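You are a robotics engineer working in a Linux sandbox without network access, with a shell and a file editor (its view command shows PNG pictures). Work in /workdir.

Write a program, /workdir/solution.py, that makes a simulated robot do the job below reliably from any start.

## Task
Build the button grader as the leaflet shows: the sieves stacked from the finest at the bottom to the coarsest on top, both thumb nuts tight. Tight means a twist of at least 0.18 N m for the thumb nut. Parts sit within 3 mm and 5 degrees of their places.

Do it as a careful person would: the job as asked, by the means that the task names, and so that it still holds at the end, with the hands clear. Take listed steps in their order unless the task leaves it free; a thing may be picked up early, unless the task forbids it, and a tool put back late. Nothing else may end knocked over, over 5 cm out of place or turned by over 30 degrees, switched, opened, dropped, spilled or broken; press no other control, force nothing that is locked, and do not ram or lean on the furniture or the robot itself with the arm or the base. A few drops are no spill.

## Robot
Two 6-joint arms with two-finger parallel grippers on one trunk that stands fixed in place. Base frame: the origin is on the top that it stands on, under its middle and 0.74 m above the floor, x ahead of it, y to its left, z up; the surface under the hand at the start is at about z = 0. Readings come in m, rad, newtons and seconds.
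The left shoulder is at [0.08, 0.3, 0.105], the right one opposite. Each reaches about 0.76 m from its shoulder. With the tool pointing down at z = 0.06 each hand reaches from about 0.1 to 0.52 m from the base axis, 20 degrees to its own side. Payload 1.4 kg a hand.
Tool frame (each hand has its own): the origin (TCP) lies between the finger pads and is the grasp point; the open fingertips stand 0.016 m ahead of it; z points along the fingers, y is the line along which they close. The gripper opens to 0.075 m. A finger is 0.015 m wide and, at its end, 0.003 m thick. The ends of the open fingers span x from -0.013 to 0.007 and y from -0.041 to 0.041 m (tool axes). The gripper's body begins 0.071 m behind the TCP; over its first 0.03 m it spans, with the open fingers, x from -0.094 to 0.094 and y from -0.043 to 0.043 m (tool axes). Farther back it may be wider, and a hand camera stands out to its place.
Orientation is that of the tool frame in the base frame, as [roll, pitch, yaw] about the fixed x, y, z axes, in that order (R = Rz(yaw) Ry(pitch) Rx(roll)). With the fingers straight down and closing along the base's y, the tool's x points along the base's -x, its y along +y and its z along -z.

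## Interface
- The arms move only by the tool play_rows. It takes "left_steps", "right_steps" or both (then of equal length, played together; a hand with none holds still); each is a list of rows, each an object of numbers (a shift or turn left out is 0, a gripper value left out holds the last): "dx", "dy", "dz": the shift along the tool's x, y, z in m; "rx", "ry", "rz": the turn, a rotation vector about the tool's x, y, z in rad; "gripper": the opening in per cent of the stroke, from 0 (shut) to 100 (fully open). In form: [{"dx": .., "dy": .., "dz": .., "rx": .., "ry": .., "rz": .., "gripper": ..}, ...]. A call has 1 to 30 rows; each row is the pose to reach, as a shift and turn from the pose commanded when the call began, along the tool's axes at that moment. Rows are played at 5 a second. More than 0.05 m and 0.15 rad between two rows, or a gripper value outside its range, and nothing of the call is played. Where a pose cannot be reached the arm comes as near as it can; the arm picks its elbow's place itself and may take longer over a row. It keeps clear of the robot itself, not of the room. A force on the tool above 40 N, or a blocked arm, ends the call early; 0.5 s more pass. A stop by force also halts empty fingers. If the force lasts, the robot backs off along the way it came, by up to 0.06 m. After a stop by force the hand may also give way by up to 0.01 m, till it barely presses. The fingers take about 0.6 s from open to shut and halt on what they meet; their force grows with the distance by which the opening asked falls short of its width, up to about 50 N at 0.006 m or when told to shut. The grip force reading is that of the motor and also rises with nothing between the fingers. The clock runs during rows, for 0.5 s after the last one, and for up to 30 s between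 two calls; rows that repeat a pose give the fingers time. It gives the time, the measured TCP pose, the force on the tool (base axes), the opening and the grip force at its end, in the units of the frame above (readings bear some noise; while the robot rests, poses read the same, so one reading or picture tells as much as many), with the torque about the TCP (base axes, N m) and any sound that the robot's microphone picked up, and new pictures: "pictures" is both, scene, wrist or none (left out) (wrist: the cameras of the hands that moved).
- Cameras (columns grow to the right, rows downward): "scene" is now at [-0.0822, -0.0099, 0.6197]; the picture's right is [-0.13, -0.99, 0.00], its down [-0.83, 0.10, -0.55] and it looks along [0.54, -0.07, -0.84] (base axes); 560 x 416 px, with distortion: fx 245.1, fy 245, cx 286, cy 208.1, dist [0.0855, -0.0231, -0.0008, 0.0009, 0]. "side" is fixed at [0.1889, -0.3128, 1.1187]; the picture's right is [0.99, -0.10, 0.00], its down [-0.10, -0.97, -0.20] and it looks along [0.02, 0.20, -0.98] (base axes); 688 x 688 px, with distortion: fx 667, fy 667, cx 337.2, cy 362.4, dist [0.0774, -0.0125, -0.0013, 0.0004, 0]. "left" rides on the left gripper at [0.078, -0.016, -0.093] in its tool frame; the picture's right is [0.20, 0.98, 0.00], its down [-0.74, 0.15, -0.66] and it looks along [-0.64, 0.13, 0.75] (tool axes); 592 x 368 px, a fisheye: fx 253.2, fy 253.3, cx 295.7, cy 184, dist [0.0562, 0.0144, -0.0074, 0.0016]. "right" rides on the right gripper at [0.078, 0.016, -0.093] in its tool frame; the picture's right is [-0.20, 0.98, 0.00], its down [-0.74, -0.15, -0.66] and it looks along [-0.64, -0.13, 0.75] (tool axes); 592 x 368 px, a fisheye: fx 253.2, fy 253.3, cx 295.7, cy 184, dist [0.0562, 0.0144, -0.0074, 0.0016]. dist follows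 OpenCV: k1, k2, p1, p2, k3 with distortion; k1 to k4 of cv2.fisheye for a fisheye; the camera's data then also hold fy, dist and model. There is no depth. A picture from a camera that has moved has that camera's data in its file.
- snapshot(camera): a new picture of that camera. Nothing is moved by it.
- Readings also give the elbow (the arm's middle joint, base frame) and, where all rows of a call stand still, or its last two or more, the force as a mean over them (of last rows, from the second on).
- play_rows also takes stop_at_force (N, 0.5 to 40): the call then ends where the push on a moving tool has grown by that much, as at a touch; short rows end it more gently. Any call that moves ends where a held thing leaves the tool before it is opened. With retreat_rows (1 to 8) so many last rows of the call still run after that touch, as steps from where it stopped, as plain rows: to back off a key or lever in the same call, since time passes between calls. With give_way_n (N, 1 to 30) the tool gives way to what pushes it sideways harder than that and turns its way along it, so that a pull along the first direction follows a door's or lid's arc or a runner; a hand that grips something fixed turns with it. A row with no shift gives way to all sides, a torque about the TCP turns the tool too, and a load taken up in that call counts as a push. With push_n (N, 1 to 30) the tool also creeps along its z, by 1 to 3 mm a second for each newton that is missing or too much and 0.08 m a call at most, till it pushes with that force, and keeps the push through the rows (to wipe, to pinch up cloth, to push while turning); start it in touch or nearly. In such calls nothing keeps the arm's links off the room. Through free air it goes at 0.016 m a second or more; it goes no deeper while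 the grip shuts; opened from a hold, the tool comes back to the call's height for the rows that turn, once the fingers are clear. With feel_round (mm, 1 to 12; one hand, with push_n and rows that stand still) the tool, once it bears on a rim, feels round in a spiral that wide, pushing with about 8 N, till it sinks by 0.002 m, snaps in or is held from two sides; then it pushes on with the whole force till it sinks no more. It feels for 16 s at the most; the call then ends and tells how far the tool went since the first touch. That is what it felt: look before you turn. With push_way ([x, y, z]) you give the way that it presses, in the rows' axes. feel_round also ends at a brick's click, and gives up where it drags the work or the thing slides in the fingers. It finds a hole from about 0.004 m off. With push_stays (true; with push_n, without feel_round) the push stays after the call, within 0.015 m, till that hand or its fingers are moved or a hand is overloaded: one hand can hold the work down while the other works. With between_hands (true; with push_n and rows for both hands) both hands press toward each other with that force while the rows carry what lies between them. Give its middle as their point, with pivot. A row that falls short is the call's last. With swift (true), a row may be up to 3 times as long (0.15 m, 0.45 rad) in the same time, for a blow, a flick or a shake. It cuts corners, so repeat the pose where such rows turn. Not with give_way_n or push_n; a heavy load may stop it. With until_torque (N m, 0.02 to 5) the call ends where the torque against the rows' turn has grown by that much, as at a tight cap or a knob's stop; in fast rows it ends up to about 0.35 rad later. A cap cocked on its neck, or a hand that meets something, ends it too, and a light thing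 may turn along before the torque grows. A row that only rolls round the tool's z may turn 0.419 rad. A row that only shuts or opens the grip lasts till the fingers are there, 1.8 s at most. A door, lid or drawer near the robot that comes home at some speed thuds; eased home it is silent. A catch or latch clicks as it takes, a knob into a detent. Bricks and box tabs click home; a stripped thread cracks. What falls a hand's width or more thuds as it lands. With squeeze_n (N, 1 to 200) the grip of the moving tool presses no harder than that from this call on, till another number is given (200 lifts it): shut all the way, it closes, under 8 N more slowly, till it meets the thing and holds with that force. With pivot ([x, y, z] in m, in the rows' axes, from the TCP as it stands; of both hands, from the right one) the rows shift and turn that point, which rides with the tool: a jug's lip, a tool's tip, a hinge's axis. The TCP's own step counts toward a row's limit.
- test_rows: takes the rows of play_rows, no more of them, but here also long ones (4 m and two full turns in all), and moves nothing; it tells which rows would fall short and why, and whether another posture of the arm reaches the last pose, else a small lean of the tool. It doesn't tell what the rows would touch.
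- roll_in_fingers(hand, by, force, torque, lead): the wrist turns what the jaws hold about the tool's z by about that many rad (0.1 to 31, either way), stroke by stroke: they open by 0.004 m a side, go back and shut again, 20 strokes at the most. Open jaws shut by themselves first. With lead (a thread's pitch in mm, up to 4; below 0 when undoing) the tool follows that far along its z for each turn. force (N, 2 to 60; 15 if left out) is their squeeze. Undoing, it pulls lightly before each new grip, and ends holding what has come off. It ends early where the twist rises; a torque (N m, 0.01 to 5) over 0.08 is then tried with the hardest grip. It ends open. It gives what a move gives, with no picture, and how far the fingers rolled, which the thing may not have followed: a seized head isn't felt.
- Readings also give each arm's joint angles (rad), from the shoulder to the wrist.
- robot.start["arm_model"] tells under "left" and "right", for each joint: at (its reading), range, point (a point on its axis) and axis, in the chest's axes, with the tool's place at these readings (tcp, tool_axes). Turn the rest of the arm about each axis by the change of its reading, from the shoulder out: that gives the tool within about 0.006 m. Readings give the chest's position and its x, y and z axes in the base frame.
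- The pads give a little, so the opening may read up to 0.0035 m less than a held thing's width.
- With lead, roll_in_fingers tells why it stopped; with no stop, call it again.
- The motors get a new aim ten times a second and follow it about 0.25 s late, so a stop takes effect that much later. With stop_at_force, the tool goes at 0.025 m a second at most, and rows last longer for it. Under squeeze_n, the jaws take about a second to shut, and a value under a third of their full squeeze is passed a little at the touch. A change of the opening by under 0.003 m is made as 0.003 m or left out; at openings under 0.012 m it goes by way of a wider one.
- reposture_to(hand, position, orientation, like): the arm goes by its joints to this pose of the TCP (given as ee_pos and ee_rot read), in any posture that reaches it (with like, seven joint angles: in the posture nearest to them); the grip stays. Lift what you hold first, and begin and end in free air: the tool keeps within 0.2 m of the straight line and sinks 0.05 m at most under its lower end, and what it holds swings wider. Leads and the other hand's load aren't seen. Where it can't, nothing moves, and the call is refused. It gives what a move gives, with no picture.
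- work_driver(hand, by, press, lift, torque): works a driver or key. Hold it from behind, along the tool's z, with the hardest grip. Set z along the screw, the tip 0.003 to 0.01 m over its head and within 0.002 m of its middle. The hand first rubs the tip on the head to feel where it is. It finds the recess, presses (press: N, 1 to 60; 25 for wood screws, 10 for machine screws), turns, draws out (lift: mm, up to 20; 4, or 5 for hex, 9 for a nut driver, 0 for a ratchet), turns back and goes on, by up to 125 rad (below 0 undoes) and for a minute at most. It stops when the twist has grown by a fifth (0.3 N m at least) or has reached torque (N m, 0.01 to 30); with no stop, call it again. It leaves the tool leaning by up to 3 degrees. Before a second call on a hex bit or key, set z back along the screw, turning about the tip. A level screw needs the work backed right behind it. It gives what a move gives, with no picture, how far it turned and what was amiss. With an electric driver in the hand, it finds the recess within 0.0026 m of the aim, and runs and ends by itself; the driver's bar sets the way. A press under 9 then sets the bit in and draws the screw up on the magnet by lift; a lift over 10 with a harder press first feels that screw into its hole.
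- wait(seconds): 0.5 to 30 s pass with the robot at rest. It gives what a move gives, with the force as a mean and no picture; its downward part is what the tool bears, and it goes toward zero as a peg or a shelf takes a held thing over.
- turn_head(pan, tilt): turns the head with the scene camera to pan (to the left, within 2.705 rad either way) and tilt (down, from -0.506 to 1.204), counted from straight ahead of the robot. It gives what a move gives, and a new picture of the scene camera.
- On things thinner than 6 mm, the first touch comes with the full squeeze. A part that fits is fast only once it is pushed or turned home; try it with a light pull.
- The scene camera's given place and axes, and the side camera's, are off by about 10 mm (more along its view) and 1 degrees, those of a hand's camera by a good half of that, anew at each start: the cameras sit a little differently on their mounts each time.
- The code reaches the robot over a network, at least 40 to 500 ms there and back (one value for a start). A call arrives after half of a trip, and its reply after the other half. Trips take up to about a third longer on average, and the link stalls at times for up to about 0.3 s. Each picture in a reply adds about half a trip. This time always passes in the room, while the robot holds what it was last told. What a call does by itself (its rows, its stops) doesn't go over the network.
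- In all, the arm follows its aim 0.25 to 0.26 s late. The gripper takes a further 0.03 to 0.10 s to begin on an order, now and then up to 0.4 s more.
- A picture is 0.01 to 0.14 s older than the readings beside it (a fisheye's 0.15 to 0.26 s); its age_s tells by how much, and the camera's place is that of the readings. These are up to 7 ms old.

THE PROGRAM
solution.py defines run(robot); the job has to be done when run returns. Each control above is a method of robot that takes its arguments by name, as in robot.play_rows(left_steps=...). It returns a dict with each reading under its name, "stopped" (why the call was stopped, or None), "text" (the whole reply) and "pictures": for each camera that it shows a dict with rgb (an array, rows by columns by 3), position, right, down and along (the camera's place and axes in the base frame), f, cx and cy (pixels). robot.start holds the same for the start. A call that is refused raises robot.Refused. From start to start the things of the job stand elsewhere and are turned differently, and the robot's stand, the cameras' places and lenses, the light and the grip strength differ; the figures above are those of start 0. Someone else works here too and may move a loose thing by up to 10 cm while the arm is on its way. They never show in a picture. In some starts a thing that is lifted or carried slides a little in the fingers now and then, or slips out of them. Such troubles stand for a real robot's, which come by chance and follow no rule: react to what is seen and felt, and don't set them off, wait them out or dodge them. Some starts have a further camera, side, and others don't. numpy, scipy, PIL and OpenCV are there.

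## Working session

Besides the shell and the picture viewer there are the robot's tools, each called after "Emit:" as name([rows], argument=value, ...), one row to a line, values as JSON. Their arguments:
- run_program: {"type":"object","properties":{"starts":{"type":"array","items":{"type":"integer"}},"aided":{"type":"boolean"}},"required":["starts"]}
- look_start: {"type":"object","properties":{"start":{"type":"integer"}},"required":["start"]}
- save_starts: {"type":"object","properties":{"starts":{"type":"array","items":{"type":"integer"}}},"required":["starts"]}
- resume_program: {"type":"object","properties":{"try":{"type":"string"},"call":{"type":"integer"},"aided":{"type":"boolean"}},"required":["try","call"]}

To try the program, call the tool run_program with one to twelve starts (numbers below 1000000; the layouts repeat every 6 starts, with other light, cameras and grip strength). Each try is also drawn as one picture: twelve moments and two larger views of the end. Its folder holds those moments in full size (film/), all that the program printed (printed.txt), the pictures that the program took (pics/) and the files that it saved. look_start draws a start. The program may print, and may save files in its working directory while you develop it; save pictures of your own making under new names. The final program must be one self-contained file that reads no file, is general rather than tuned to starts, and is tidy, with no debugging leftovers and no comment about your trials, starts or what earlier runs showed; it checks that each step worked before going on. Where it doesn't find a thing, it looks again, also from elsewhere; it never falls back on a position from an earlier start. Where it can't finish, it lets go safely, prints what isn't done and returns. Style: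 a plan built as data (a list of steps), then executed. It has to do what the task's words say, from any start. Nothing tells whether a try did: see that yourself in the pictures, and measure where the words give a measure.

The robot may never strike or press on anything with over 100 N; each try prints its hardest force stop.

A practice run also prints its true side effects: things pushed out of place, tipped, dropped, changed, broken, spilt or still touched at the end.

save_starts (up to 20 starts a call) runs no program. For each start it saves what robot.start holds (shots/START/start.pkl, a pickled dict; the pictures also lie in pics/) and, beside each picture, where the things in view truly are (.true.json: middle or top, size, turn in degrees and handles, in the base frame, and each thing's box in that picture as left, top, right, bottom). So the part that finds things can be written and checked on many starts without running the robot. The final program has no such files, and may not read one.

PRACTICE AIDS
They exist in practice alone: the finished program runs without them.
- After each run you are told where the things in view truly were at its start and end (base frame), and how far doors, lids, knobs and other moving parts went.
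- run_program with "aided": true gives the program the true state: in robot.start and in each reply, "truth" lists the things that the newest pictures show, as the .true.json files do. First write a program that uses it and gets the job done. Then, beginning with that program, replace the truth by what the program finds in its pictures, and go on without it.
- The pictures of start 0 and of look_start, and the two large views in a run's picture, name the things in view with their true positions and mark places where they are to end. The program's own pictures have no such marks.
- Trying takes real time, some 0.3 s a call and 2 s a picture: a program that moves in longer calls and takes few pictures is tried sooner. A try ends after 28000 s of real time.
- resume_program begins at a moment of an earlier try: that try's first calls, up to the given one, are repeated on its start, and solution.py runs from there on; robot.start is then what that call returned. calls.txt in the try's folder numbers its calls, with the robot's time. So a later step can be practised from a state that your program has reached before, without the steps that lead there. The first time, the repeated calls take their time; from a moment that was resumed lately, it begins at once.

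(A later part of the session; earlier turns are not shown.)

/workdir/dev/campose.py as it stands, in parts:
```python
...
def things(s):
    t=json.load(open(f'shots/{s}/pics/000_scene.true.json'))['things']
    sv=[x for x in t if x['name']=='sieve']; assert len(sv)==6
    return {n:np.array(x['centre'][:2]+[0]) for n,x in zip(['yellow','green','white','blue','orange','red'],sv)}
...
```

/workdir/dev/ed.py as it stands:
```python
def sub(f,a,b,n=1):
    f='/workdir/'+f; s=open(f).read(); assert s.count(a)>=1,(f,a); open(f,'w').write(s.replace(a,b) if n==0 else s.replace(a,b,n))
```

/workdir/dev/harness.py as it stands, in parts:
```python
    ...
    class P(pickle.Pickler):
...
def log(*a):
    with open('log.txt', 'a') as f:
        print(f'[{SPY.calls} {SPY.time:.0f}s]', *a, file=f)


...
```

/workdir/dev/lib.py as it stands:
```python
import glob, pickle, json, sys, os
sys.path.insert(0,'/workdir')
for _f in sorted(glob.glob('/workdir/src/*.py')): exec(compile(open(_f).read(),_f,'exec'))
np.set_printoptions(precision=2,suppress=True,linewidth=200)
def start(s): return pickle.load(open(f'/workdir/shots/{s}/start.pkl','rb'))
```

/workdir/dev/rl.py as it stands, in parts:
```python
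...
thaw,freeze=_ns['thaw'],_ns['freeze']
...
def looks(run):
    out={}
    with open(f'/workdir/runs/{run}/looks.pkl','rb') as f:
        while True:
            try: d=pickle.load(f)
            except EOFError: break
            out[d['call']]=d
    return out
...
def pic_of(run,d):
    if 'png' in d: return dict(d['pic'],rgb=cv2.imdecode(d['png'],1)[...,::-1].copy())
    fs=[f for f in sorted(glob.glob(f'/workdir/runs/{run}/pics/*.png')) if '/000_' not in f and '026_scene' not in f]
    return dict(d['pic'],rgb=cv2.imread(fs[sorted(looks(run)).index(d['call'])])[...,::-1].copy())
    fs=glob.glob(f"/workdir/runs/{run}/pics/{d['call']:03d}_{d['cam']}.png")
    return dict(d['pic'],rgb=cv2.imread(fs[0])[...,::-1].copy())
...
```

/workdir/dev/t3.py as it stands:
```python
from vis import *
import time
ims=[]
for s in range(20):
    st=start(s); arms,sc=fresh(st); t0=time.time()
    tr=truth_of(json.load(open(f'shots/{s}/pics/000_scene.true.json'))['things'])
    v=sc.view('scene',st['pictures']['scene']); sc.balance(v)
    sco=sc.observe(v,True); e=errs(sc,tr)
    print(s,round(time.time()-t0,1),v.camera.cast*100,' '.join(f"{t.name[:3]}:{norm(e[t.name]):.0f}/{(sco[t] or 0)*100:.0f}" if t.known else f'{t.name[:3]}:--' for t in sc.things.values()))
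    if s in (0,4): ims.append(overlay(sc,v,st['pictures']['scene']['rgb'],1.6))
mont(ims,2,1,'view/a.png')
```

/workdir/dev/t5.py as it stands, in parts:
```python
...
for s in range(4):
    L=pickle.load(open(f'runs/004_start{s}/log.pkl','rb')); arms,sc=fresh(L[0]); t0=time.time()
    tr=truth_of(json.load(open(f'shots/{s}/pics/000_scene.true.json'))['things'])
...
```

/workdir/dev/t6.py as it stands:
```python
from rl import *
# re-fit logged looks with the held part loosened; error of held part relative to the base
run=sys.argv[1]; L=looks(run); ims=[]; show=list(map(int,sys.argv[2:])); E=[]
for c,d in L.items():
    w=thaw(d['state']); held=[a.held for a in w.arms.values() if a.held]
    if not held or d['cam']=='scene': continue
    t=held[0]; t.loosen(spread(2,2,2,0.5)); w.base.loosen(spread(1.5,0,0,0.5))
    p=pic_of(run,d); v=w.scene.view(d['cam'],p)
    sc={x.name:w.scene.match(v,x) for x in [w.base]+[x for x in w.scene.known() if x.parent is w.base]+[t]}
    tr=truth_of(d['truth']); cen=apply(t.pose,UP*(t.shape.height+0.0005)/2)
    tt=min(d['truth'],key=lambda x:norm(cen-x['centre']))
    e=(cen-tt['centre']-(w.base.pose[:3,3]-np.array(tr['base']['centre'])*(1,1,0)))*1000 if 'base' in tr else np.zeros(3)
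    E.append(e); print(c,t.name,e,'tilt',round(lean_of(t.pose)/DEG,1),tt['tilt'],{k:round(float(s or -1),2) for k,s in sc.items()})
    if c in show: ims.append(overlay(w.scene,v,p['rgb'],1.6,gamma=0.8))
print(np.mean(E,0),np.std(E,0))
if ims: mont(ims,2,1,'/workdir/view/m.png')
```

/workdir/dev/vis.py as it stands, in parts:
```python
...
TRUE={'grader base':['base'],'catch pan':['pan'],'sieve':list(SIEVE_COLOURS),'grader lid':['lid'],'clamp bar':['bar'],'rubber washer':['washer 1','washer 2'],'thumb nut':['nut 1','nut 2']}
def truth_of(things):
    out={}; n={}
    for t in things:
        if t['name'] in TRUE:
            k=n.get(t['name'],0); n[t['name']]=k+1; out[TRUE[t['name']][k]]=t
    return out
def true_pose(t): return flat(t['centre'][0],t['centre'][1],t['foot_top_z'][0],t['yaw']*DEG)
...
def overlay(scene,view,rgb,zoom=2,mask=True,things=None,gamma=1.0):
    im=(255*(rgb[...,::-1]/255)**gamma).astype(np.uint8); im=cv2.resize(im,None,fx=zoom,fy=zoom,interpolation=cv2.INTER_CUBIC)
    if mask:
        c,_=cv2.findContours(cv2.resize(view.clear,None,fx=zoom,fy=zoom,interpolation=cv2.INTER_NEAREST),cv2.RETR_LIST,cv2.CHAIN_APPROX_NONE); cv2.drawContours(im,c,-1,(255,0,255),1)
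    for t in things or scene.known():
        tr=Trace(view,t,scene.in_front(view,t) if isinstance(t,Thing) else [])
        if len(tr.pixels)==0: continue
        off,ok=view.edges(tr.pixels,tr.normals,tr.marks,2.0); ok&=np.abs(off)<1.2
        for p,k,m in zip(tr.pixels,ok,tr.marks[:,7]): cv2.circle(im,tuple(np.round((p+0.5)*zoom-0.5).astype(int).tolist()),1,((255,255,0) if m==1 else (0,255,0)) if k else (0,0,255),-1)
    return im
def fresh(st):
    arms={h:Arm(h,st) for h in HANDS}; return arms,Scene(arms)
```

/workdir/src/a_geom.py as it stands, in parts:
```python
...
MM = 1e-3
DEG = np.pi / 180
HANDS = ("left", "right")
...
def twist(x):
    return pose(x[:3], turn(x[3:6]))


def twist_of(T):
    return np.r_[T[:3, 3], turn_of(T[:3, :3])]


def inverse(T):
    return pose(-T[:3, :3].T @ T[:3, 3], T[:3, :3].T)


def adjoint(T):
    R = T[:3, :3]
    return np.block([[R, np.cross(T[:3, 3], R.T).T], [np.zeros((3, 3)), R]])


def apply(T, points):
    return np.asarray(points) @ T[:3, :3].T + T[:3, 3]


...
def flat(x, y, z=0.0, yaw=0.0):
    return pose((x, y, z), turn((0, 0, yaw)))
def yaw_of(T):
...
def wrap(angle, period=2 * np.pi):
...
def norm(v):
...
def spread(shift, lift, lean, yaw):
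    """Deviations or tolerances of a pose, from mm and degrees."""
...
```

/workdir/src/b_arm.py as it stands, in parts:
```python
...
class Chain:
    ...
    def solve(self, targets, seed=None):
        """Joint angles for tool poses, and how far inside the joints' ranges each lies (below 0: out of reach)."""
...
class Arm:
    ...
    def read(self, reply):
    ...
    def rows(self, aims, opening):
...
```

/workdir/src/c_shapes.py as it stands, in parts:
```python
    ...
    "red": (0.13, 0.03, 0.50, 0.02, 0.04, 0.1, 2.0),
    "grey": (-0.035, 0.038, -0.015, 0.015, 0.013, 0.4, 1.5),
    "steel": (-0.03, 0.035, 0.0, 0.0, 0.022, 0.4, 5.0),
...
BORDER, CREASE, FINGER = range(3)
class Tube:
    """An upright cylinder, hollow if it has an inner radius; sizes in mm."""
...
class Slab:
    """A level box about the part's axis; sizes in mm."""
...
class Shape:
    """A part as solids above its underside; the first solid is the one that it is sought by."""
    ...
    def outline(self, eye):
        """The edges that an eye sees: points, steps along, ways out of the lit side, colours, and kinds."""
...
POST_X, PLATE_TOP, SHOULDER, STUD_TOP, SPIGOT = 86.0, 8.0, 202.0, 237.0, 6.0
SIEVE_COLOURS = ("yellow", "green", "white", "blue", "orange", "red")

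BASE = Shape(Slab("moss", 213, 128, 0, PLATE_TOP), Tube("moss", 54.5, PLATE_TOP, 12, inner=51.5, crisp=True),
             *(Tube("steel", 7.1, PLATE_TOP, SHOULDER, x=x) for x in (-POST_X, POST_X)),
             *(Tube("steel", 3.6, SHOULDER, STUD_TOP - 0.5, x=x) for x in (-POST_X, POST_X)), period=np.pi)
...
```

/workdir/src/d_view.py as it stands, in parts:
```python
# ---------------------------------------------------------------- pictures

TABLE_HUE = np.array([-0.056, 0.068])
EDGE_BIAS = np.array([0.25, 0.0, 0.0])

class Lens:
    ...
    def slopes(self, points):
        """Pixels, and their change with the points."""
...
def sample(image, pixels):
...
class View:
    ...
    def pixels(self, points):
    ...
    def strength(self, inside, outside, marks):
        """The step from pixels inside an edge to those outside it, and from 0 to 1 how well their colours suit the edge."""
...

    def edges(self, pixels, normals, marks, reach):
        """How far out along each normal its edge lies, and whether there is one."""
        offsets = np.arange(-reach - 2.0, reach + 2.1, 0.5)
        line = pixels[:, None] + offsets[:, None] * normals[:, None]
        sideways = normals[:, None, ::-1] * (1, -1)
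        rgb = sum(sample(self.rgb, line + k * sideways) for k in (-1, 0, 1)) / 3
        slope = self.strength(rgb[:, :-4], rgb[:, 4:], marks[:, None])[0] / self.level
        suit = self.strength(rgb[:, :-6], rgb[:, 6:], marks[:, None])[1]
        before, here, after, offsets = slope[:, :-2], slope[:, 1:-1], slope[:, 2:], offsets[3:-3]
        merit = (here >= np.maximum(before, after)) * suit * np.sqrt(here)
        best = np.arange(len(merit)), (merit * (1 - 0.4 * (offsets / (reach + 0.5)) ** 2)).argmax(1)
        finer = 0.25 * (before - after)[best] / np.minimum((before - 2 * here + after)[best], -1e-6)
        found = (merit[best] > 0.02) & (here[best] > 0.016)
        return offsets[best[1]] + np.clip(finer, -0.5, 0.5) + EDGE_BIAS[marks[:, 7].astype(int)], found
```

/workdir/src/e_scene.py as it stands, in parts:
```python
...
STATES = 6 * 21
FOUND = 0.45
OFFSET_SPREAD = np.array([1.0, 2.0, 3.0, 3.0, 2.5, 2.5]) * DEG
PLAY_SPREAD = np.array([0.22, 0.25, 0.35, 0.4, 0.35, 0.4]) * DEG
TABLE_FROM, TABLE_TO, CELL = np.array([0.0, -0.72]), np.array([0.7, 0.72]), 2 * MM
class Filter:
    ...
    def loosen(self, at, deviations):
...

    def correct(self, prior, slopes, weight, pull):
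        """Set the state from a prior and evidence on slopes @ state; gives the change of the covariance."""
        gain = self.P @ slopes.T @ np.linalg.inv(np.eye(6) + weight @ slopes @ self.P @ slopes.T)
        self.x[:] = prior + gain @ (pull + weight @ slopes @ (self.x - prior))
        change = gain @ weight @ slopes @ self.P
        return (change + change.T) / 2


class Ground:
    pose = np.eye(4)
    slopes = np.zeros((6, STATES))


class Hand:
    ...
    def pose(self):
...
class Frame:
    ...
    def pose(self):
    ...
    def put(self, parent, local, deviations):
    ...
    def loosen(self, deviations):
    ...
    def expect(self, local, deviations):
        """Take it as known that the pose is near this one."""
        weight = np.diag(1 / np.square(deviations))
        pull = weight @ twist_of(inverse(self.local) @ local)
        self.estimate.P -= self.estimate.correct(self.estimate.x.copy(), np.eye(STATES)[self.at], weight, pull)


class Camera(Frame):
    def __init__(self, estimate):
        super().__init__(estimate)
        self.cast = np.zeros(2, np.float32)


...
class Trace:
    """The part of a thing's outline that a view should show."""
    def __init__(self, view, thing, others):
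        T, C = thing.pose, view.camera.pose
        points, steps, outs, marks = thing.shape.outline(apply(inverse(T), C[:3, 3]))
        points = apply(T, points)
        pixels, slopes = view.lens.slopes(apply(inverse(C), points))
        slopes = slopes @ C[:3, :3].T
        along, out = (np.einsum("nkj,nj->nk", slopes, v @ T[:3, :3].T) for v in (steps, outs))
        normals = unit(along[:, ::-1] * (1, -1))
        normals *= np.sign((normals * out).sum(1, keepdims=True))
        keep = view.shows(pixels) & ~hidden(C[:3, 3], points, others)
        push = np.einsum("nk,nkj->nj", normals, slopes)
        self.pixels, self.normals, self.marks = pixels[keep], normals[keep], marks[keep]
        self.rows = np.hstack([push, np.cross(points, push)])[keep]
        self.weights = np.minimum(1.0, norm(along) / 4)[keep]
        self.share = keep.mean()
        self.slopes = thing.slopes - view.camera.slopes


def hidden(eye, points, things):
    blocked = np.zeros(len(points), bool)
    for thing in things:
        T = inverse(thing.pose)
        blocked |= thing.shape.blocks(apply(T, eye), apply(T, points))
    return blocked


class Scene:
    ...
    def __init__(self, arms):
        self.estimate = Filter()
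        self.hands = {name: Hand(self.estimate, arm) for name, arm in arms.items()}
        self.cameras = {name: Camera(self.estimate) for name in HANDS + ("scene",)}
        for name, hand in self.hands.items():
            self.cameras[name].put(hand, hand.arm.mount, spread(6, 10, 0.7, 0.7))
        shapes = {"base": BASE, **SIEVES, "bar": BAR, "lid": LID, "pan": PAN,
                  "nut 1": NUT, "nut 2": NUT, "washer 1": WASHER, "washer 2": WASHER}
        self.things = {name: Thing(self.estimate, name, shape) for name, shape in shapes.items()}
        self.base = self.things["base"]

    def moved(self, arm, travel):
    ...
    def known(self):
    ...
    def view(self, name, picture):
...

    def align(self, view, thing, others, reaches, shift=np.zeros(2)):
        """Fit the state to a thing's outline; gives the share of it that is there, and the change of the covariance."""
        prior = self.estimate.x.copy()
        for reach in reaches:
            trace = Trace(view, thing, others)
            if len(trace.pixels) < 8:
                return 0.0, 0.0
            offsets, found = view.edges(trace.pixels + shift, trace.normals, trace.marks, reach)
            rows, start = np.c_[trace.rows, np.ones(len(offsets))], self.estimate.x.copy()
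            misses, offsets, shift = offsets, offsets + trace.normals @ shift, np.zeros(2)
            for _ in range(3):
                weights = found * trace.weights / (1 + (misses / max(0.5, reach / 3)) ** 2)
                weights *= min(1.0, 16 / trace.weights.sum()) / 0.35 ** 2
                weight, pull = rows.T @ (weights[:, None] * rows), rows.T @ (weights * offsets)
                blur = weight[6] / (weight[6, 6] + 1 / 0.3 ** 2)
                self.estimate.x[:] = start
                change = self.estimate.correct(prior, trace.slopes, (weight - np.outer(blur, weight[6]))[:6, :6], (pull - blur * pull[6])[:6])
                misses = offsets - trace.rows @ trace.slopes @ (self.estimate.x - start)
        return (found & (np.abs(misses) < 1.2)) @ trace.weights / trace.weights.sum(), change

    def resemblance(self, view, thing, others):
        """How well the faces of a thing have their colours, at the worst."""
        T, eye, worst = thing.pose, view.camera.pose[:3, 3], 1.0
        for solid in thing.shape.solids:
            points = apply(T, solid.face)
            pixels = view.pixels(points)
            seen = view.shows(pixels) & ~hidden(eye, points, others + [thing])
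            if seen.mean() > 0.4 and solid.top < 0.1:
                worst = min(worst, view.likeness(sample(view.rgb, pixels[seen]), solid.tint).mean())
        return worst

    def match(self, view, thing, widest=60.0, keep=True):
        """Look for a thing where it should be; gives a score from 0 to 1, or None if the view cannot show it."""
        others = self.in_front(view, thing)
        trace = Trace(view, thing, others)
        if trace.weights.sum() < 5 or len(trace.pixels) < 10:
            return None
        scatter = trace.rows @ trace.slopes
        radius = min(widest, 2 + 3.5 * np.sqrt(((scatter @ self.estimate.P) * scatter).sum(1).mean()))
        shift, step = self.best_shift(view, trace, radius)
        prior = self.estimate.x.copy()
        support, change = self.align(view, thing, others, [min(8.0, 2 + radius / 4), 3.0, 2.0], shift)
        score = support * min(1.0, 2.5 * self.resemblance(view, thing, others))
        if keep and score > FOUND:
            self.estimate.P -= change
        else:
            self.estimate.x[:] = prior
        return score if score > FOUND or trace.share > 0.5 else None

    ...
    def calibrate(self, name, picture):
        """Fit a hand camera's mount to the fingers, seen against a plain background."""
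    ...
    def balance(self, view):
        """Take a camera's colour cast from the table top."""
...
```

View /workdir/view/m.png

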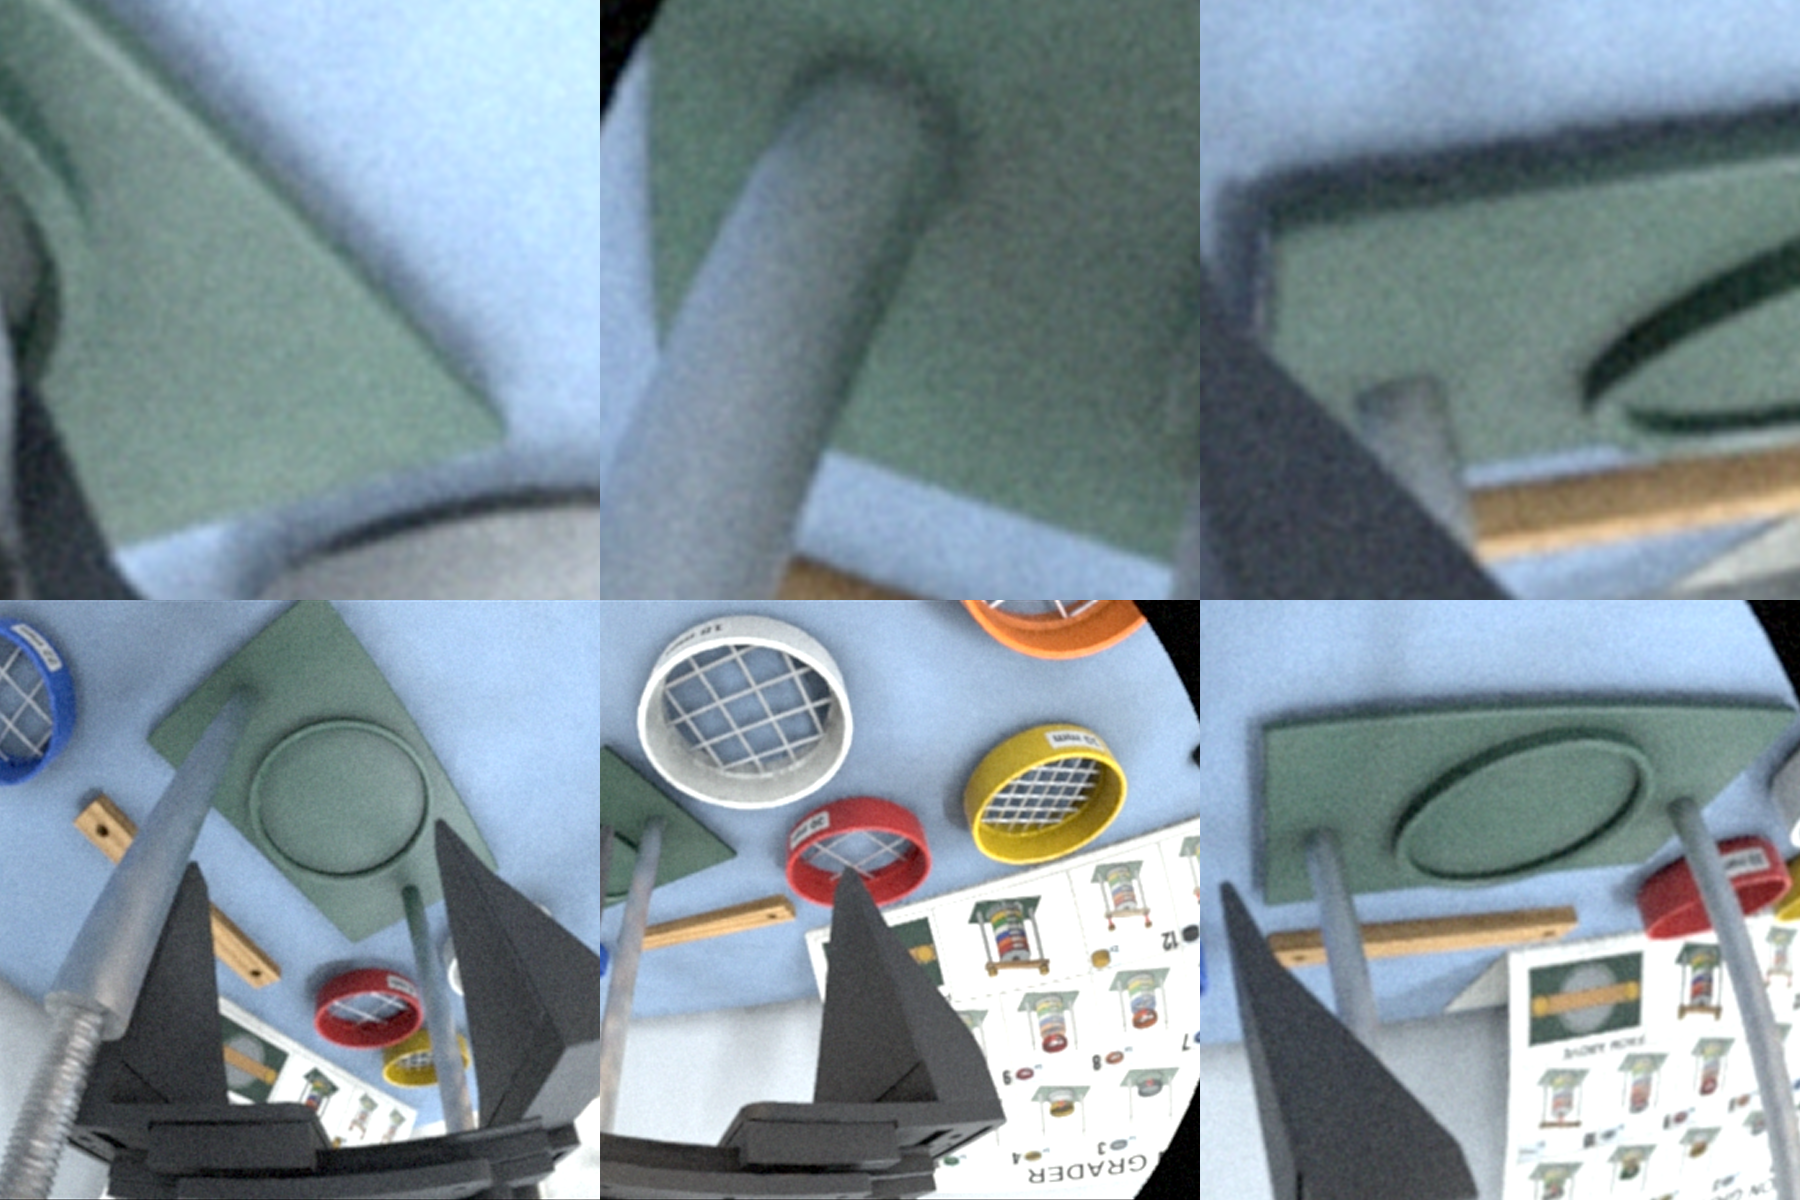

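```bash
cd /workdir/dev; sed -n 60,100p dims.py
```

```text
            off,ok=v.borders(tr.pixels,tr.normals,tr.tints,4.0 if it<2 else 2.0); off=off-bias; R.append(off[ok])
            T=t.pose; eye=apply(inverse(T),v.camera.pose[:3,3]); P=t.shape.outline(eye)[0]; P=P[cKDTree(v.pixels(apply(T,P))).query(tr.pixels)[1]]
            ks=[k for k in keys if n in owners(k)]; cols=[]
            for k in ks:
                Q=SP[k][n].outline(eye)[0]; dd,j=cKDTree(Q).query(P); cols.append((dd<1e-5)*(((Q[j]-P)@T[:3,:3].T)*tr.rows[:,:3]).sum(1)/0.002)
            A=np.c_[-tr.rows@adjoint(v.camera.pose),(tr.rows@adjoint(T))[:,[0,1,5]],np.array(cols).T,np.ones(len(off))]
            o=nv*6+(w['s']*14+names.index(n))*3; ix=np.r_[i*6:i*6+6,o:o+3,[nv*6+no+keys.index(k) for k in ks],N-1]
            W=ok*tr.weights/(1+(off/(1.2 if it<2 else 0.5))**2)/0.7**2
            H[np.ix_(ix,ix)]+=A.T@(W[:,None]*A); g[ix]+=A.T@(W*off)
        v.rgb=v.rgb.astype(np.float16)
        p=1/spread(5,5,1.5,1.5)**2; H[range(i*6,i*6+6),range(i*6,i*6+6)]+=p; g[i*6:i*6+6]+=p*twist_of(inverse(v.camera.pose)@w['C0'])
    for s,sc in scs.items():
        for j,n in enumerate(names):
            o=nv*6+(s*14+j)*3; p=1/np.array([.3*MM,.3*MM,.3*DEG])**2; H[range(o,o+3),range(o,o+3)]+=p; g[o:o+3]-=p*sc.estimate.x[sc.things[n].at][[0,1,5]]
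    for j,k in enumerate(keys): p=1/(0.3 if k in('sR','sH','pR','pH','lR','lH','nH','wH','st','bL','bW','rL','rW','rH') else 3)**2; H[nv*6+no+j,nv*6+no+j]+=p; g[nv*6+no+j]+=p*(D0[k]-D[k])
    H[-1,-1]+=1; dx=np.linalg.solve(H,g)
    for i,w in enumerate(views): w['v'].camera.pose=w['v'].camera.pose@twist(dx[i*6:i*6+6])
    for s,sc in scs.items():
        for j,n in enumerate(names): o=nv*6+(s*14+j)*3; sc.estimate.x[sc.things[n].at.start+np.array([0,1,5])]+=dx[o:o+3]
    for j,k in enumerate(keys): D[k]+=dx[nv*6+no+j]
    bias+=dx[-1]; R=np.concatenate(R); print(it,len(R),np.median(np.abs(R)),bias)
C=np.linalg.inv(H); sd=np.sqrt(np.diag(C))[nv*6+no:]
print(' '.join(f'{k}={D[k]:.1f}({e:.1f})' for k,e in zip(keys,sd)))
pickle.dump([dict(s=w['s'],h=w['h'],C=w['v'].camera.pose,cov=C[i*6:i*6+6,i*6:i*6+6],motors=w['motors'],M=w['M']) for i,w in enumerate(views)],open('dev/cams.pkl','wb'))
```

```bash
cd /workdir/dev; cp -r ../src ../dev/src_bak1; python3 - <<'EOF'
from ed import sub
s=open('/workdir/src/d_view.py').read()
a=s.index('    def edges(self')
s=s[:a]+'''    def edges(self, pixels, normals, marks, reach):
        """The four likeliest edges on each normal: how far out they lie, and their worth from 0 to 1."""
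        offsets = np.arange(-reach - 2.0, reach + 2.1, 0.5)
        line = pixels[:, None] + offsets[:, None] * normals[:, None]
        sideways = normals[:, None, ::-1] * (1, -1)
        rgb = sum(sample(self.rgb, line + k * sideways) for k in (-1, 0, 1)) / 3
        slope = self.strength(rgb[:, :-4], rgb[:, 4:], marks[:, None])[0] / self.level
        suit = self.strength(rgb[:, :-6], rgb[:, 6:], marks[:, None])[1]
        before, here, after = slope[:, :-2], slope[:, 1:-1], slope[:, 2:]
        worth = (here >= np.maximum(before, after)) * (here > 0.014) * np.sqrt(suit) * here / (here + 0.03)
        finer = np.clip(0.25 * (before - after) / np.minimum(before - 2 * here + after, -1e-6), -0.5, 0.5)
        spots = offsets[3:-3] + finer + EDGE_BIAS[marks[:, 7:].astype(int)]
        best = np.argsort(-worth, axis=1)[:, :4]
        return np.take_along_axis(spots, best, 1), np.take_along_axis(worth * (worth > 0.1), best, 1)


'''
open('/workdir/src/d_view.py','w').write(s)
s=open('/workdir/src/e_scene.py').read()
a=s.index('    def correct(self'); b=s.index('class Ground')
s=s[:a]+'''    def whiten(self, slopes):
        """How slopes @ state, and the whole state, follow from six independent unknowns of deviation 1."""
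        shared = self.P @ slopes.T
        variances, axes = np.linalg.eigh(slopes @ shared)
        deviations = np.sqrt(np.maximum(variances, 1e-12))
        return axes * deviations, shared @ axes / deviations


'''+s[b:]
a=s.index('        weight = np.diag(1 / np.square(deviations))'); b=s.index('class Camera')
s=s[:a]+'''        shared = self.estimate.P[:, self.at]
        gain = shared @ np.linalg.inv(shared[self.at] + np.diag(np.square(deviations)))
        self.estimate.x += gain @ twist_of(inverse(self.local) @ local)
        self.estimate.P -= gain @ shared.T


'''+s[b:]
a=s.index('    def align(self'); b=s.index('    def resemblance')
s=s[:a]+'''    def align(self, view, thing, others, reaches, shift=np.zeros(2)):
        """Fit the state to a thing's edges; gives the share of them that is there, and the change of the covariance."""
        x = self.estimate.x
        prior = x.copy()
        for reach in reaches:
            trace = Trace(view, thing, others)
            if len(trace.pixels) < 8:
                return 0.0, 0.0
            root, effect = self.estimate.whiten(trace.slopes)
            spots, worth = view.edges(trace.pixels + shift, trace.normals, trace.marks, reach)
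            guess, shift = trace.rows @ trace.slopes @ (x - prior) + trace.normals @ shift, np.zeros(2)
            blurs = 0.3 * np.stack([trace.marks[:, 7] != CREASE, trace.marks[:, 7] == CREASE], 1)
            unknowns, doubt, support = consensus(np.c_[trace.rows @ root, blurs], guess, spots, worth, trace.weights, reach)
            x[:] = prior + effect @ unknowns[:6]
        return support, effect @ (np.eye(6) - doubt[:6, :6]) @ effect.T

'''+s[b:]
s=s.replace('''def hidden(eye''','''def consensus(rows, guess, spots, worth, weights, reach):
    """From several starts, the unknowns that put rows @ unknowns on the best of the spots round a guess.

    Gives them, their covariance, and the share of the rows that have found an edge."""
    share, spots, eye = weights / weights.sum(), spots + guess[:, None], np.eye(rows.shape[1])
    weights = share * min(weights.sum(), 16.0) / 0.35 ** 2
    scatter = np.linalg.cholesky(np.linalg.inv(eye + rows.T @ (share[:, None] * rows) * (4.0 / reach) ** 2))
    unknowns = np.linalg.solve(eye + rows.T @ (weights[:, None] * rows), rows.T @ (weights * guess))
    unknowns = unknowns + np.vstack([0 * eye[0], STARTS[:int(8 * max(0, reach - 3))] @ scatter.T])
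    for width in np.geomspace(max(0.8, reach / 4), 0.8, 6):
        misses = spots - (unknowns @ rows.T)[..., None]
        fits = worth / (1 + (misses / width) ** 2)
        nearest = fits.argmax(2)[..., None]
        fit, miss = (np.take_along_axis(a, nearest, 2)[..., 0] for a in (fits, misses))
        pulls = weights * np.sqrt(fit) / (1 + (miss / width) ** 2) * (0.8 / width) ** 2
        certainty = eye + np.einsum("kn,ni->kin", pulls, rows) @ rows
        step = np.linalg.solve(certainty, ((pulls * miss) @ rows - unknowns)[..., None])[..., 0]
        unknowns = unknowns + step
    best = np.argmax(60 * fit @ share - 0.5 * (unknowns ** 2).sum(1))
    return unknowns[best], np.linalg.inv(certainty[best]), ((fit[best] > 0) & (np.abs(miss[best]) < 1.2)) @ share


def hidden(eye''')
s=s.replace('FOUND = 0.45\n','FOUND = 0.45\nSTARTS = np.random.default_rng(0).normal(size=(100, 8))\n')
s=s.replace('''        self.weights = np.minimum(1.0, norm(along) / 4)[keep]''','''        self.weights = (np.minimum(1.0, norm(along) / 4) * np.where(points[:, 2] < 1.5 * MM, 0.15, 1.0))[keep]''')
s=s.replace('''[min(8.0, 2 + radius / 4), 3.0, 2.0]''','''[min(radius, 4 + np.ptp(trace.pixels, axis=0).max() / 16, 16.0), 3.0, 2.0]''')
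open('/workdir/src/e_scene.py','w').write(s)
sub('dev/vis.py','off,ok=view.edges(tr.pixels,tr.normals,tr.marks,2.0); ok&=np.abs(off)<1.2','off,ok=view.edges(tr.pixels,tr.normals,tr.marks,2.0); ok=((ok>0)&(np.abs(off)<1.2)).any(1)')
sub('src/c_shapes.py','Tube("steel", 7.1, PLATE_TOP,','Tube("steel", 7.1, 0,')
EOF
time python3 t6.py 014_start0 71 77 104 127
```

```text
58 pan [ 3.6 -1.6 -1.5] tilt 1.6 1 {'base': 0.73, 'pan': 0.88}
61 pan [ 0.7 -0.1 -1.6] tilt 6.2 6 {'base': 0.73, 'pan': 0.81}
65 pan [ 0.5  0.1 -1.2] tilt 6.5 6 {'base': 0.73, 'pan': 0.81}
71 pan [ 0.5  0.1 -1.6] tilt 6.2 6 {'base': 0.7, 'pan': 0.78}
77 pan [ 1.6  0.7 -2.0] tilt 0.9 1 {'base': 0.71, 'pan': 0.73}
80 pan [ 0.7 -0.0 -1.7] tilt 8.2 8 {'base': 0.74, 'pan': 0.74}
86 pan [ 0.9 -0.1 -1.4] tilt 7.4 7 {'base': 0.7, 'pan': 0.78}
92 pan [ 0.7  0.3 -1.4] tilt 8.2 8 {'base': 0.75, 'pan': 0.81}
98 pan [ 1.2  0.5 -1.1] tilt 8.5 8 {'base': 0.7, 'pan': 0.79}
104 pan [ 0.8  0.7 -1.2] tilt 5.4 5 {'base': 0.68, 'pan': 0.8}
107 pan [ 1.2 -0.1 -1.2] tilt 7.8 8 {'base': 0.72, 'pan': 0.73}
109 pan [ 1.3 -0.0 -1.2] tilt 7.7 8 {'base': 0.71, 'pan': 0.77}
115 pan [ 1.1 -0.2 -1.4] tilt 7.0 7 {'base': 0.67, 'pan': 0.78}
121 pan [ 0.9  0.1 -1.1] tilt 7.0 7 {'base': 0.72, 'pan': 0.77}
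127 pan [ 3.0  0.5 -1.8] tilt 2.3 2 {'base': 0.7, 'pan': 0.69}
130 pan [ 4.1  0.0 -1.1] tilt 7.3 9 {'base': 0.76, 'pan': 0.62}
134 pan [ 1.6 -0.3 -1.6] tilt 8.2 8 {'base': 0.71, 'pan': 0.79}
140 pan [ 3.5  0.7 -2.2] tilt 5.3 4 {'base': 0.68, 'pan': 0.68}
[ 1.6  0.1 -1.5] [1.1 0.5 0.3]
real	0m3.001s
user	0m5.133s
sys	0m0.110s
```

```bash
cd /workdir; cat > dev/dims2.py <<'EOF'
from rl import *
from scipy.spatial import cKDTree
D=dict(sR=50,sri=47,sz0=6,srs=46,srsi=43,szs=8,sH=30,pR=50,pri=47,pH=26,pz0=0.2,lR=50,lz0=6,lz1=9,lk=12,lH=28,nR=16,nH=18,nc=1.5,wR=11.5,wH=10,pt=8,pr=7,sh=202,sr=4,st=237,px=86,bL=215,bW=128,gi=51.5,go=54.5,gt=12,rL=208,rW=28,rH=14)
D={k:v+0.0137*(1+i/7) for i,(k,v) in enumerate(D.items())}
def shapes(d):
    o={t:Shape(Tube(t,d['sR'],d['sz0'],d['sH'],inner=d['sri'],crisp=True),Tube(t,d['srs'],0,d['szs'],inner=d['srsi'])) for t in SIEVE_COLOURS}
    o['base']=Shape(Slab('moss',d['bL'],d['bW'],0,d['pt']),Tube('moss',d['go'],4,d['gt'],inner=d['gi'],crisp=True),*(Tube('steel',d['pr'],0,d['sh'],x=x) for x in (-d['px'],d['px'])),*(Tube('steel',d['sr'],d['sh'],d['st'],x=x) for x in (-d['px'],d['px'])),period=np.pi)
    o['pan']=Shape(Tube('grey',d['pR'],d['pz0'],d['pH'],inner=d['pri'],crisp=True),Tube('grey',47,0,3))
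    o['lid']=Shape(Tube('grey',d['lR'],d['lz0'],d['lz1'],crisp=True),Tube('grey',46,0,d['lz0']),Tube('black',d['lk'],d['lz1'],d['lH']))
    o['bar']=Shape(Slab('wood',d['rL'],d['rW'],0,d['rH']),period=np.pi)
    o['washer 1']=o['washer 2']=Shape(Tube('black',d['wR'],0,d['wH'],crisp=True))
    o['nut 1']=o['nut 2']=Shape(Tube('brass',d['nR']-d['nc'],d['nH']-d['nc'],d['nH']),Tube('brass',d['nR'],0,d['nH']-d['nc']))
    return o
OWN={'s':list(SIEVE_COLOURS),'p':['pan'],'l':['lid'],'n':['nut 1','nut 2'],'w':['washer 1','washer 2'],'r':['bar'],'b':['base'],'g':['base']}
def owners(k): return ['base'] if k in('pt','pr','sh','sr','st','px') else OWN[k[0]]
class Cam: pass
class Obj:
    slopes=np.zeros((6,STATES))
views=[]; objs={}
SH=shapes(D)
def add(s,sc,v,r,tr,key):
    c=Cam(); c.pose=v.camera.pose.copy(); c.cast=v.camera.cast; c.slopes=np.zeros((6,STATES)); v.camera=c; here=[]
    for t in sc.known():
        tt=min([x for x in tr if x['name'] in TRUE and t.name in TRUE[x['name']]],key=lambda x:norm(np.array(x['centre'])[:2]-t.pose[:2,3]),default=None)
        ground=t.parent is Ground and tt is not None
        k=(s,t.name,tuple(tt['centre'])) if ground else (s,t.name,key)
        if k not in objs:
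            o=objs[k]=Obj(); o.name=t.name; o.pose=t.pose.copy(); o.prior=spread(3,3,3,3); o.T0=o.pose
            if ground:
                o.T0=flat(*tt['centre'][:2],0,yaw_of(t.pose)+(wrap(tt['yaw']*DEG-yaw_of(t.pose),np.pi) if t.shape.period else 0)); o.prior=spread(.3,.02,.02,.3)
        here.append((objs[k],(r.get(t) or 0)>0.5))
    if sum(b for _,b in here)>=2: v.rgb=v.rgb.astype(np.float16); views.append(dict(v=v,here=here,C0=c.pose.copy()))
for s in range(4):
    L=pickle.load(open(f'runs/004_start{s}/log.pkl','rb')); arms,sc=fresh(L[0])
    T=json.load(open(f'shots/{s}/pics/000_scene.true.json'))['things']; tr=truth_of(T)
    for k,t in tr.items(): sc.things[k].put(Ground,true_pose(t),spread(.3,.1,.1,.3)); sc.things[k].known=True
    def rd(d):
        for h,a in arms.items():
            m=a.motors; a.read(d); sc.moved(a,np.abs(a.motors-m))
    for d in [d for d in L if d.get('tag')=='finger'][:3]:
        rd(d); [sc.calibrate(h,d['pictures'][h]) for h in HANDS]
    for i,d in enumerate([d for d in L[1:] if d.get('tag')!='finger']):
        rd(d)
        for h in HANDS:
            v=sc.view(h,d['pictures'][h])
            if i==0: sc.balance(v)
            r={t:sc.match(v,t) for t in sc.known()}
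            if i%2==0: add(s,sc,v,r,T,None)
for spec in sys.argv[1:]:
    run,step=spec.split(':'); L=looks(run)
    for c,d in list(L.items())[::int(step)]:
        w=thaw(d['state']); sc=w.scene
        if d['cam']=='scene' or not sc.base.known: continue
        for a in w.arms.values():
            if a.held: a.held.loosen(spread(2,2,2,0.5))
        v=sc.view(d['cam'],pic_of(run,d)); add(run[-6:],sc,v,{t:sc.match(v,t) for t in sc.known()},d['truth'],(run,c))
used=list({id(o):o for w in views for o,b in w['here'] if b}.values())
for i,o in enumerate(used): o.at=len(views)*6+i*6
keys=list(D); K0=6*(len(views)+len(used)); N=K0+len(keys)+2; bias=np.zeros(2); D0=dict(D); print(len(views),len(used))
for it in range(6):
    SH=shapes(D); SP={k:shapes({**D,k:D[k]+0.002}) for k in keys}
    for o in objs.values(): o.shape=SH[o.name]
    H=np.zeros((N,N)); g=np.zeros(N); R=[]
    for i,w in enumerate(views):
        v=w['v']; v.rgb=v.rgb.astype(np.float32)
        for t,seen in w['here']:
            if not seen: continue
            n=t.name; tr=Trace(v,t,[o for o,_ in w['here'] if o is not t and (o.name=='base' or norm(o.pose[:2,3]-t.pose[:2,3])<0.2 or o.pose[2,3]>0.02)])
            if len(tr.pixels)<8: continue
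            off,wo=v.edges(tr.pixels,tr.normals,tr.marks,4.0 if it<2 else 2.0); kind=np.eye(2)[tr.marks[:,7].astype(int)]; off=off-(kind@bias)[:,None]
            j=(wo/(1+(off/1.5)**2)).argmax(1); off=off[np.arange(len(j)),j]; ok=wo[np.arange(len(j)),j]>0; R.append(off[ok])
            T=t.pose; eye=apply(inverse(T),v.camera.pose[:3,3]); P=t.shape.outline(eye)[0]; P=P[cKDTree(v.pixels(apply(T,P))).query(tr.pixels)[1]]
            ks=[k for k in keys if n in owners(k)]; cols=[]
            for k in ks:
                Q=SP[k][n].outline(eye)[0]; dd,j=cKDTree(Q).query(P); cols.append((dd<1e-5)*(((Q[j]-P)@T[:3,:3].T)*tr.rows[:,:3]).sum(1)/0.002)
            A=np.c_[-tr.rows@adjoint(v.camera.pose),tr.rows@adjoint(T),np.array(cols).T,kind]
            ix=np.r_[i*6:i*6+6,t.at:t.at+6,[K0+keys.index(k) for k in ks],N-2,N-1]
            W=ok*tr.weights/(1+(off/(1.2 if it<2 else 0.5))**2)/0.7**2
            H[np.ix_(ix,ix)]+=A.T@(W[:,None]*A); g[ix]+=A.T@(W*off)
        v.rgb=v.rgb.astype(np.float16)
        p=1/spread(5,5,1.5,1.5)**2; H[range(i*6,i*6+6),range(i*6,i*6+6)]+=p; g[i*6:i*6+6]+=p*twist_of(inverse(v.camera.pose)@w['C0'])
    for o in used:
        p=1/o.prior**2; r=range(o.at,o.at+6); H[r,r]+=p; g[o.at:o.at+6]+=p*twist_of(inverse(o.pose)@o.T0)
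    for j,k in enumerate(keys): p=1/(0.3 if k in('sR','sH','pR','pH','lR','lH','nH','wH','st','bW','rL','rW','rH','pz0') else 3)**2; H[K0+j,K0+j]+=p; g[K0+j]+=p*(D0[k]-D[k])
    H[-1,-1]+=1; H[-2,-2]+=1; dx=np.linalg.solve(H,g)
    for i,w in enumerate(views): w['v'].camera.pose=w['v'].camera.pose@twist(dx[i*6:i*6+6])
    for o in used: o.pose=o.pose@twist(dx[o.at:o.at+6])
    for j,k in enumerate(keys): D[k]+=dx[K0+j]
    bias+=dx[-2:]; R=np.concatenate(R); print(it,len(R),round(np.median(np.abs(R)),3),bias.round(2).tolist())
C=np.linalg.inv(H); sd=np.sqrt(np.diag(C))[K0:]
print(' '.join(f'{k}={D[k]:.1f}({e:.1f})' for k,e in zip(keys,sd)))
EOF
time python3 dev/dims2.py 013_start0:1 014_start0:2
```

```text
148 98
0 118730 0.583 [0.11, 0.39]
1 119521 0.385 [0.16, 0.54]
2 123189 0.376 [0.2, 0.6]
3 128338 0.379 [0.23, 0.64]
4 128794 0.376 [0.26, 0.67]
5 129067 0.374 [0.27, 0.7]
sR=49.7(0.0) sri=47.2(0.0) sz0=5.6(0.0) srs=46.0(0.0) srsi=42.9(0.0) szs=4.3(0.1) sH=29.2(0.0) pR=49.9(0.0) pri=47.5(0.0) pH=24.9(0.1) pz0=0.5(0.1) lR=49.4(0.0) lz0=7.3(0.1) lz1=9.0(0.1) lk=11.6(0.0) lH=27.2(0.1) nR=15.3(0.0) nH=16.8(0.1) nc=0.9(0.1) wR=11.0(0.0) wH=9.0(0.1) pt=8.2(0.1) pr=7.0(0.0) sh=203.8(0.6) sr=3.6(0.5) st=237.1(0.3) px=86.0(0.1) bL=213.6(0.1) bW=127.2(0.1) gi=52.8(0.0) go=53.9(0.0) gt=13.3(0.1) rL=207.3(0.1) rW=26.8(0.0) rH=13.8(0.1)
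real	2m9.160s
user	2m46.289s
sys	0m0.598s
```

```bash
cd /workdir/dev; python3 - <<'EOF'
from ed import sub
s=open('/workdir/src/c_shapes.py').read()
a=s.index('BASE = Shape(')
s=s[:a]+'''BASE = Shape(Slab("moss", 213.6, 127.2, 0, 8.2), Tube("moss", 54.0, 4, 13.0, inner=52.6, crisp=True),
             *(Tube("steel", 7.0, 0, SHOULDER, x=x) for x in (-POST_X, POST_X)),
             *(Tube("steel", 3.6, SHOULDER, STUD_TOP - 0.5, x=x) for x in (-POST_X, POST_X)), period=np.pi)
PAN = Shape(Tube("grey", 49.8, 0.5, 25.0, inner=47.5, crisp=True), Tube("grey", 47.5, 0.5, 3), Tube("grey", 10, 0.5, 3))
LID = Shape(Tube("grey", 49.4, 7, 9, crisp=True), Tube("grey", 45.6, 0, 7), Tube("black", 11.6, 9, 27.2))
BAR = Shape(Slab("wood", 207.3, 26.8, 0, 13.8), period=np.pi)
WASHER = Shape(Tube("black", 11.0, 0.3, 9.0, crisp=True))
NUT = Shape(Tube("brass", 14.4, 15.9, 16.8), Tube("brass", 15.3, 0, 15.9))
SIEVES = {tint: Shape(Tube(tint, 49.7, 5.6, 29.2, inner=47.2, crisp=True), Tube(tint, 45.9, 0, 6, inner=42.9)) for tint in SIEVE_COLOURS}


'''
open('/workdir/src/c_shapes.py','w').write(s)
sub('src/d_view.py','[0.25, 0.0, 0.0]','[0.5, 0.7, 0.0]')
sub('src/c_shapes.py','0.013, 0.4, 1.5)','0.013, 0.35, 2.0)')
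EOF
python3 t6.py 014_start0 71 77 104 127; cd ..; python3 dev/t3.py
```

```text
58 pan [ 3.8 -1.0 -0.9] tilt 1.7 1 {'base': 0.76, 'pan': 0.86}
61 pan [ 0.9  0.3 -1.6] tilt 5.6 6 {'base': 0.61, 'pan': 0.78}
65 pan [ 1.0  0.4 -1.4] tilt 6.2 6 {'base': 0.7, 'pan': 0.73}
71 pan [ 0.6  0.6 -1.6] tilt 5.7 6 {'base': 0.67, 'pan': 0.71}
77 pan [ 2.2  1.0 -1.9] tilt 0.7 1 {'base': 0.71, 'pan': 0.68}
80 pan [ 1.3  0.4 -1.6] tilt 7.9 8 {'base': 0.72, 'pan': 0.75}
86 pan [ 1.2  0.3 -1.0] tilt 7.2 7 {'base': 0.74, 'pan': 0.78}
92 pan [ 1.2  0.5 -1.4] tilt 7.9 8 {'base': 0.72, 'pan': 0.76}
98 pan [ 1.2  0.8 -0.9] tilt 8.1 8 {'base': 0.71, 'pan': 0.72}
104 pan [ 0.8  1.1 -0.9] tilt 4.6 5 {'base': 0.67, 'pan': 0.75}
107 pan [ 1.7  0.2 -1.2] tilt 7.2 8 {'base': 0.73, 'pan': 0.71}
109 pan [ 1.9  0.2 -1.1] tilt 7.2 8 {'base': 0.74, 'pan': 0.74}
115 pan [ 1.2  0.0 -0.9] tilt 6.8 7 {'base': 0.61, 'pan': 0.73}
121 pan [ 1.2  0.3 -0.9] tilt 6.6 7 {'base': 0.74, 'pan': 0.76}
127 pan [ 4.4  1.3 -1.9] tilt 2.2 2 {'base': 0.74, 'pan': 0.65}
130 pan [ 4.8  1.1 -1.0] tilt 7.1 9 {'base': 0.74, 'pan': 0.64}
134 pan [ 2.0  0.0 -1.4] tilt 7.9 8 {'base': 0.72, 'pan': 0.79}
140 pan [ 5.2  1.5 -1.5] tilt 3.6 4 {'base': 0.69, 'pan': 0.59}
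[ 2.0  0.5 -1.3] [1.4 0.6 0.3]
0 3.3 [ 0.42 -1.13] bas:-- yel:20/83 gre:-- whi:18/65 blu:22/78 ora:20/89 red:22/78 bar:22/96 lid:21/100 pan:22/79 nut:19/99 nut:-- was:21/83 was:--
1 3.6 [-0.74  0.59] bas:-- yel:14/71 gre:12/77 whi:386/78 blu:13/71 ora:12/83 red:13/71 bar:13/100 lid:12/98 pan:364/68 nut:11/100 nut:14/100 was:12/75 was:--
2 3.3 [ 0.71 -1.53] bas:24/65 yel:25/65 gre:-- whi:23/63 blu:30/69 ora:23/74 red:25/76 bar:30/93 lid:29/100 pan:24/73 nut:24/100 nut:-- was:26/69 was:--
3 3.3 [-0.07  0.71] bas:6/72 yel:9/77 gre:2/66 whi:396/75 blu:5/76 ora:10/85 red:7/84 bar:6/99 lid:5/100 pan:3/78 nut:9/100 nut:-- was:8/86 was:--
4 3.2 [-0.02 -0.93] bas:17/66 yel:11/82 gre:-- whi:14/63 blu:28/71 ora:-- red:13/69 bar:20/79 lid:30/100 pan:17/74 nut:33/100 nut:-- was:30/67 was:--
5 3.3 [ 0.83 -1.69] bas:4/66 yel:2/87 gre:9/82 whi:368/89 blu:6/85 ora:2/91 red:3/87 bar:5/100 lid:6/100 pan:-- nut:4/100 nut:155/95 was:2/82 was:--
6 3.2 [ 0.56 -0.18] bas:-- yel:10/73 gre:-- whi:371/84 blu:14/76 ora:7/86 red:10/80 bar:12/91 lid:15/100 pan:-- nut:9/100 nut:-- was:10/74 was:--
7 3.4 [ 1.  -1.3] bas:13/64 yel:14/74 gre:-- whi:363/78 blu:20/78 ora:10/85 red:15/82 bar:17/99 lid:20/91 pan:-- nut:14/100 nut:19/97 was:17/78 was:--
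8 3.3 [-0.13  0.66] bas:2/62 yel:3/85 gre:-- whi:-- blu:5/82 ora:3/84 red:3/76 bar:4/100 lid:4/100 pan:2/77 nut:4/100 nut:-- was:4/74 was:--
9 3.4 [-0.48  2.32] bas:-- yel:8/85 gre:9/89 whi:380/89 blu:12/78 ora:7/85 red:9/80 bar:9/96 lid:8/100 pan:-- nut:7/100 nut:-- was:8/87 was:--
10 3.2 [ 1.93 -2.22] bas:18/66 yel:21/77 gre:20/65 whi:18/63 blu:27/75 ora:-- red:20/78 bar:22/88 lid:24/100 pan:18/86 nut:22/98 nut:-- was:22/74 was:--
11 3.5 [ 1.38 -1.27] bas:10/66 yel:7/92 gre:17/85 whi:11/90 blu:12/88 ora:7/93 red:8/78 bar:10/100 lid:13/100 pan:14/79 nut:6/100 nut:-- was:4/82 was:--
12 3.3 [ 0.82 -0.74] bas:15/72 yel:22/87 gre:18/85 whi:359/78 blu:19/75 ora:19/87 red:19/84 bar:20/100 lid:19/100 pan:-- nut:21/100 nut:180/90 was:24/82 was:--
13 3.4 [0.44 0.26] bas:9/68 yel:8/71 gre:17/83 whi:368/71 blu:11/76 ora:8/77 red:9/73 bar:11/96 lid:10/95 pan:-- nut:9/100 nut:10/100 was:9/79 was:--
14 3.4 [ 0.79 -1.15] bas:19/67 yel:-- gre:-- whi:18/63 blu:27/66 ora:17/67 red:20/70 bar:26/75 lid:27/100 pan:19/68 nut:16/100 nut:123/82 was:-- was:--
15 3.4 [ 0.21 -1.31] bas:12/66 yel:11/68 gre:19/71 whi:11/64 blu:20/72 ora:9/77 red:11/70 bar:18/91 lid:20/100 pan:16/70 nut:10/100 nut:-- was:12/75 was:339/64
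16 3.5 [ 1.26 -0.45] bas:20/64 yel:23/84 gre:24/79 whi:24/76 blu:22/77 ora:-- red:21/78 bar:21/85 lid:21/100 pan:23/95 nut:21/100 nut:186/89 was:-- was:--
17 3.5 [ 1.65 -1.17] bas:-- yel:24/82 gre:17/86 whi:364/87 blu:19/76 ora:25/92 red:24/75 bar:22/93 lid:15/100 pan:-- nut:26/100 nut:-- was:26/83 was:--
18 3.4 [ 0.09 -0.68] bas:4/64 yel:5/74 gre:-- whi:373/80 blu:3/74 ora:6/82 red:6/79 bar:5/99 lid:1/100 pan:-- nut:7/100 nut:-- was:-- was:--
19 3.4 [ 0.85 -1.17] bas:-- yel:-- gre:9/74 whi:11/82 blu:3/72 ora:9/76 red:6/70 bar:3/77 lid:4/98 pan:5/68 nut:8/100 nut:12/100 was:-- was:--
```

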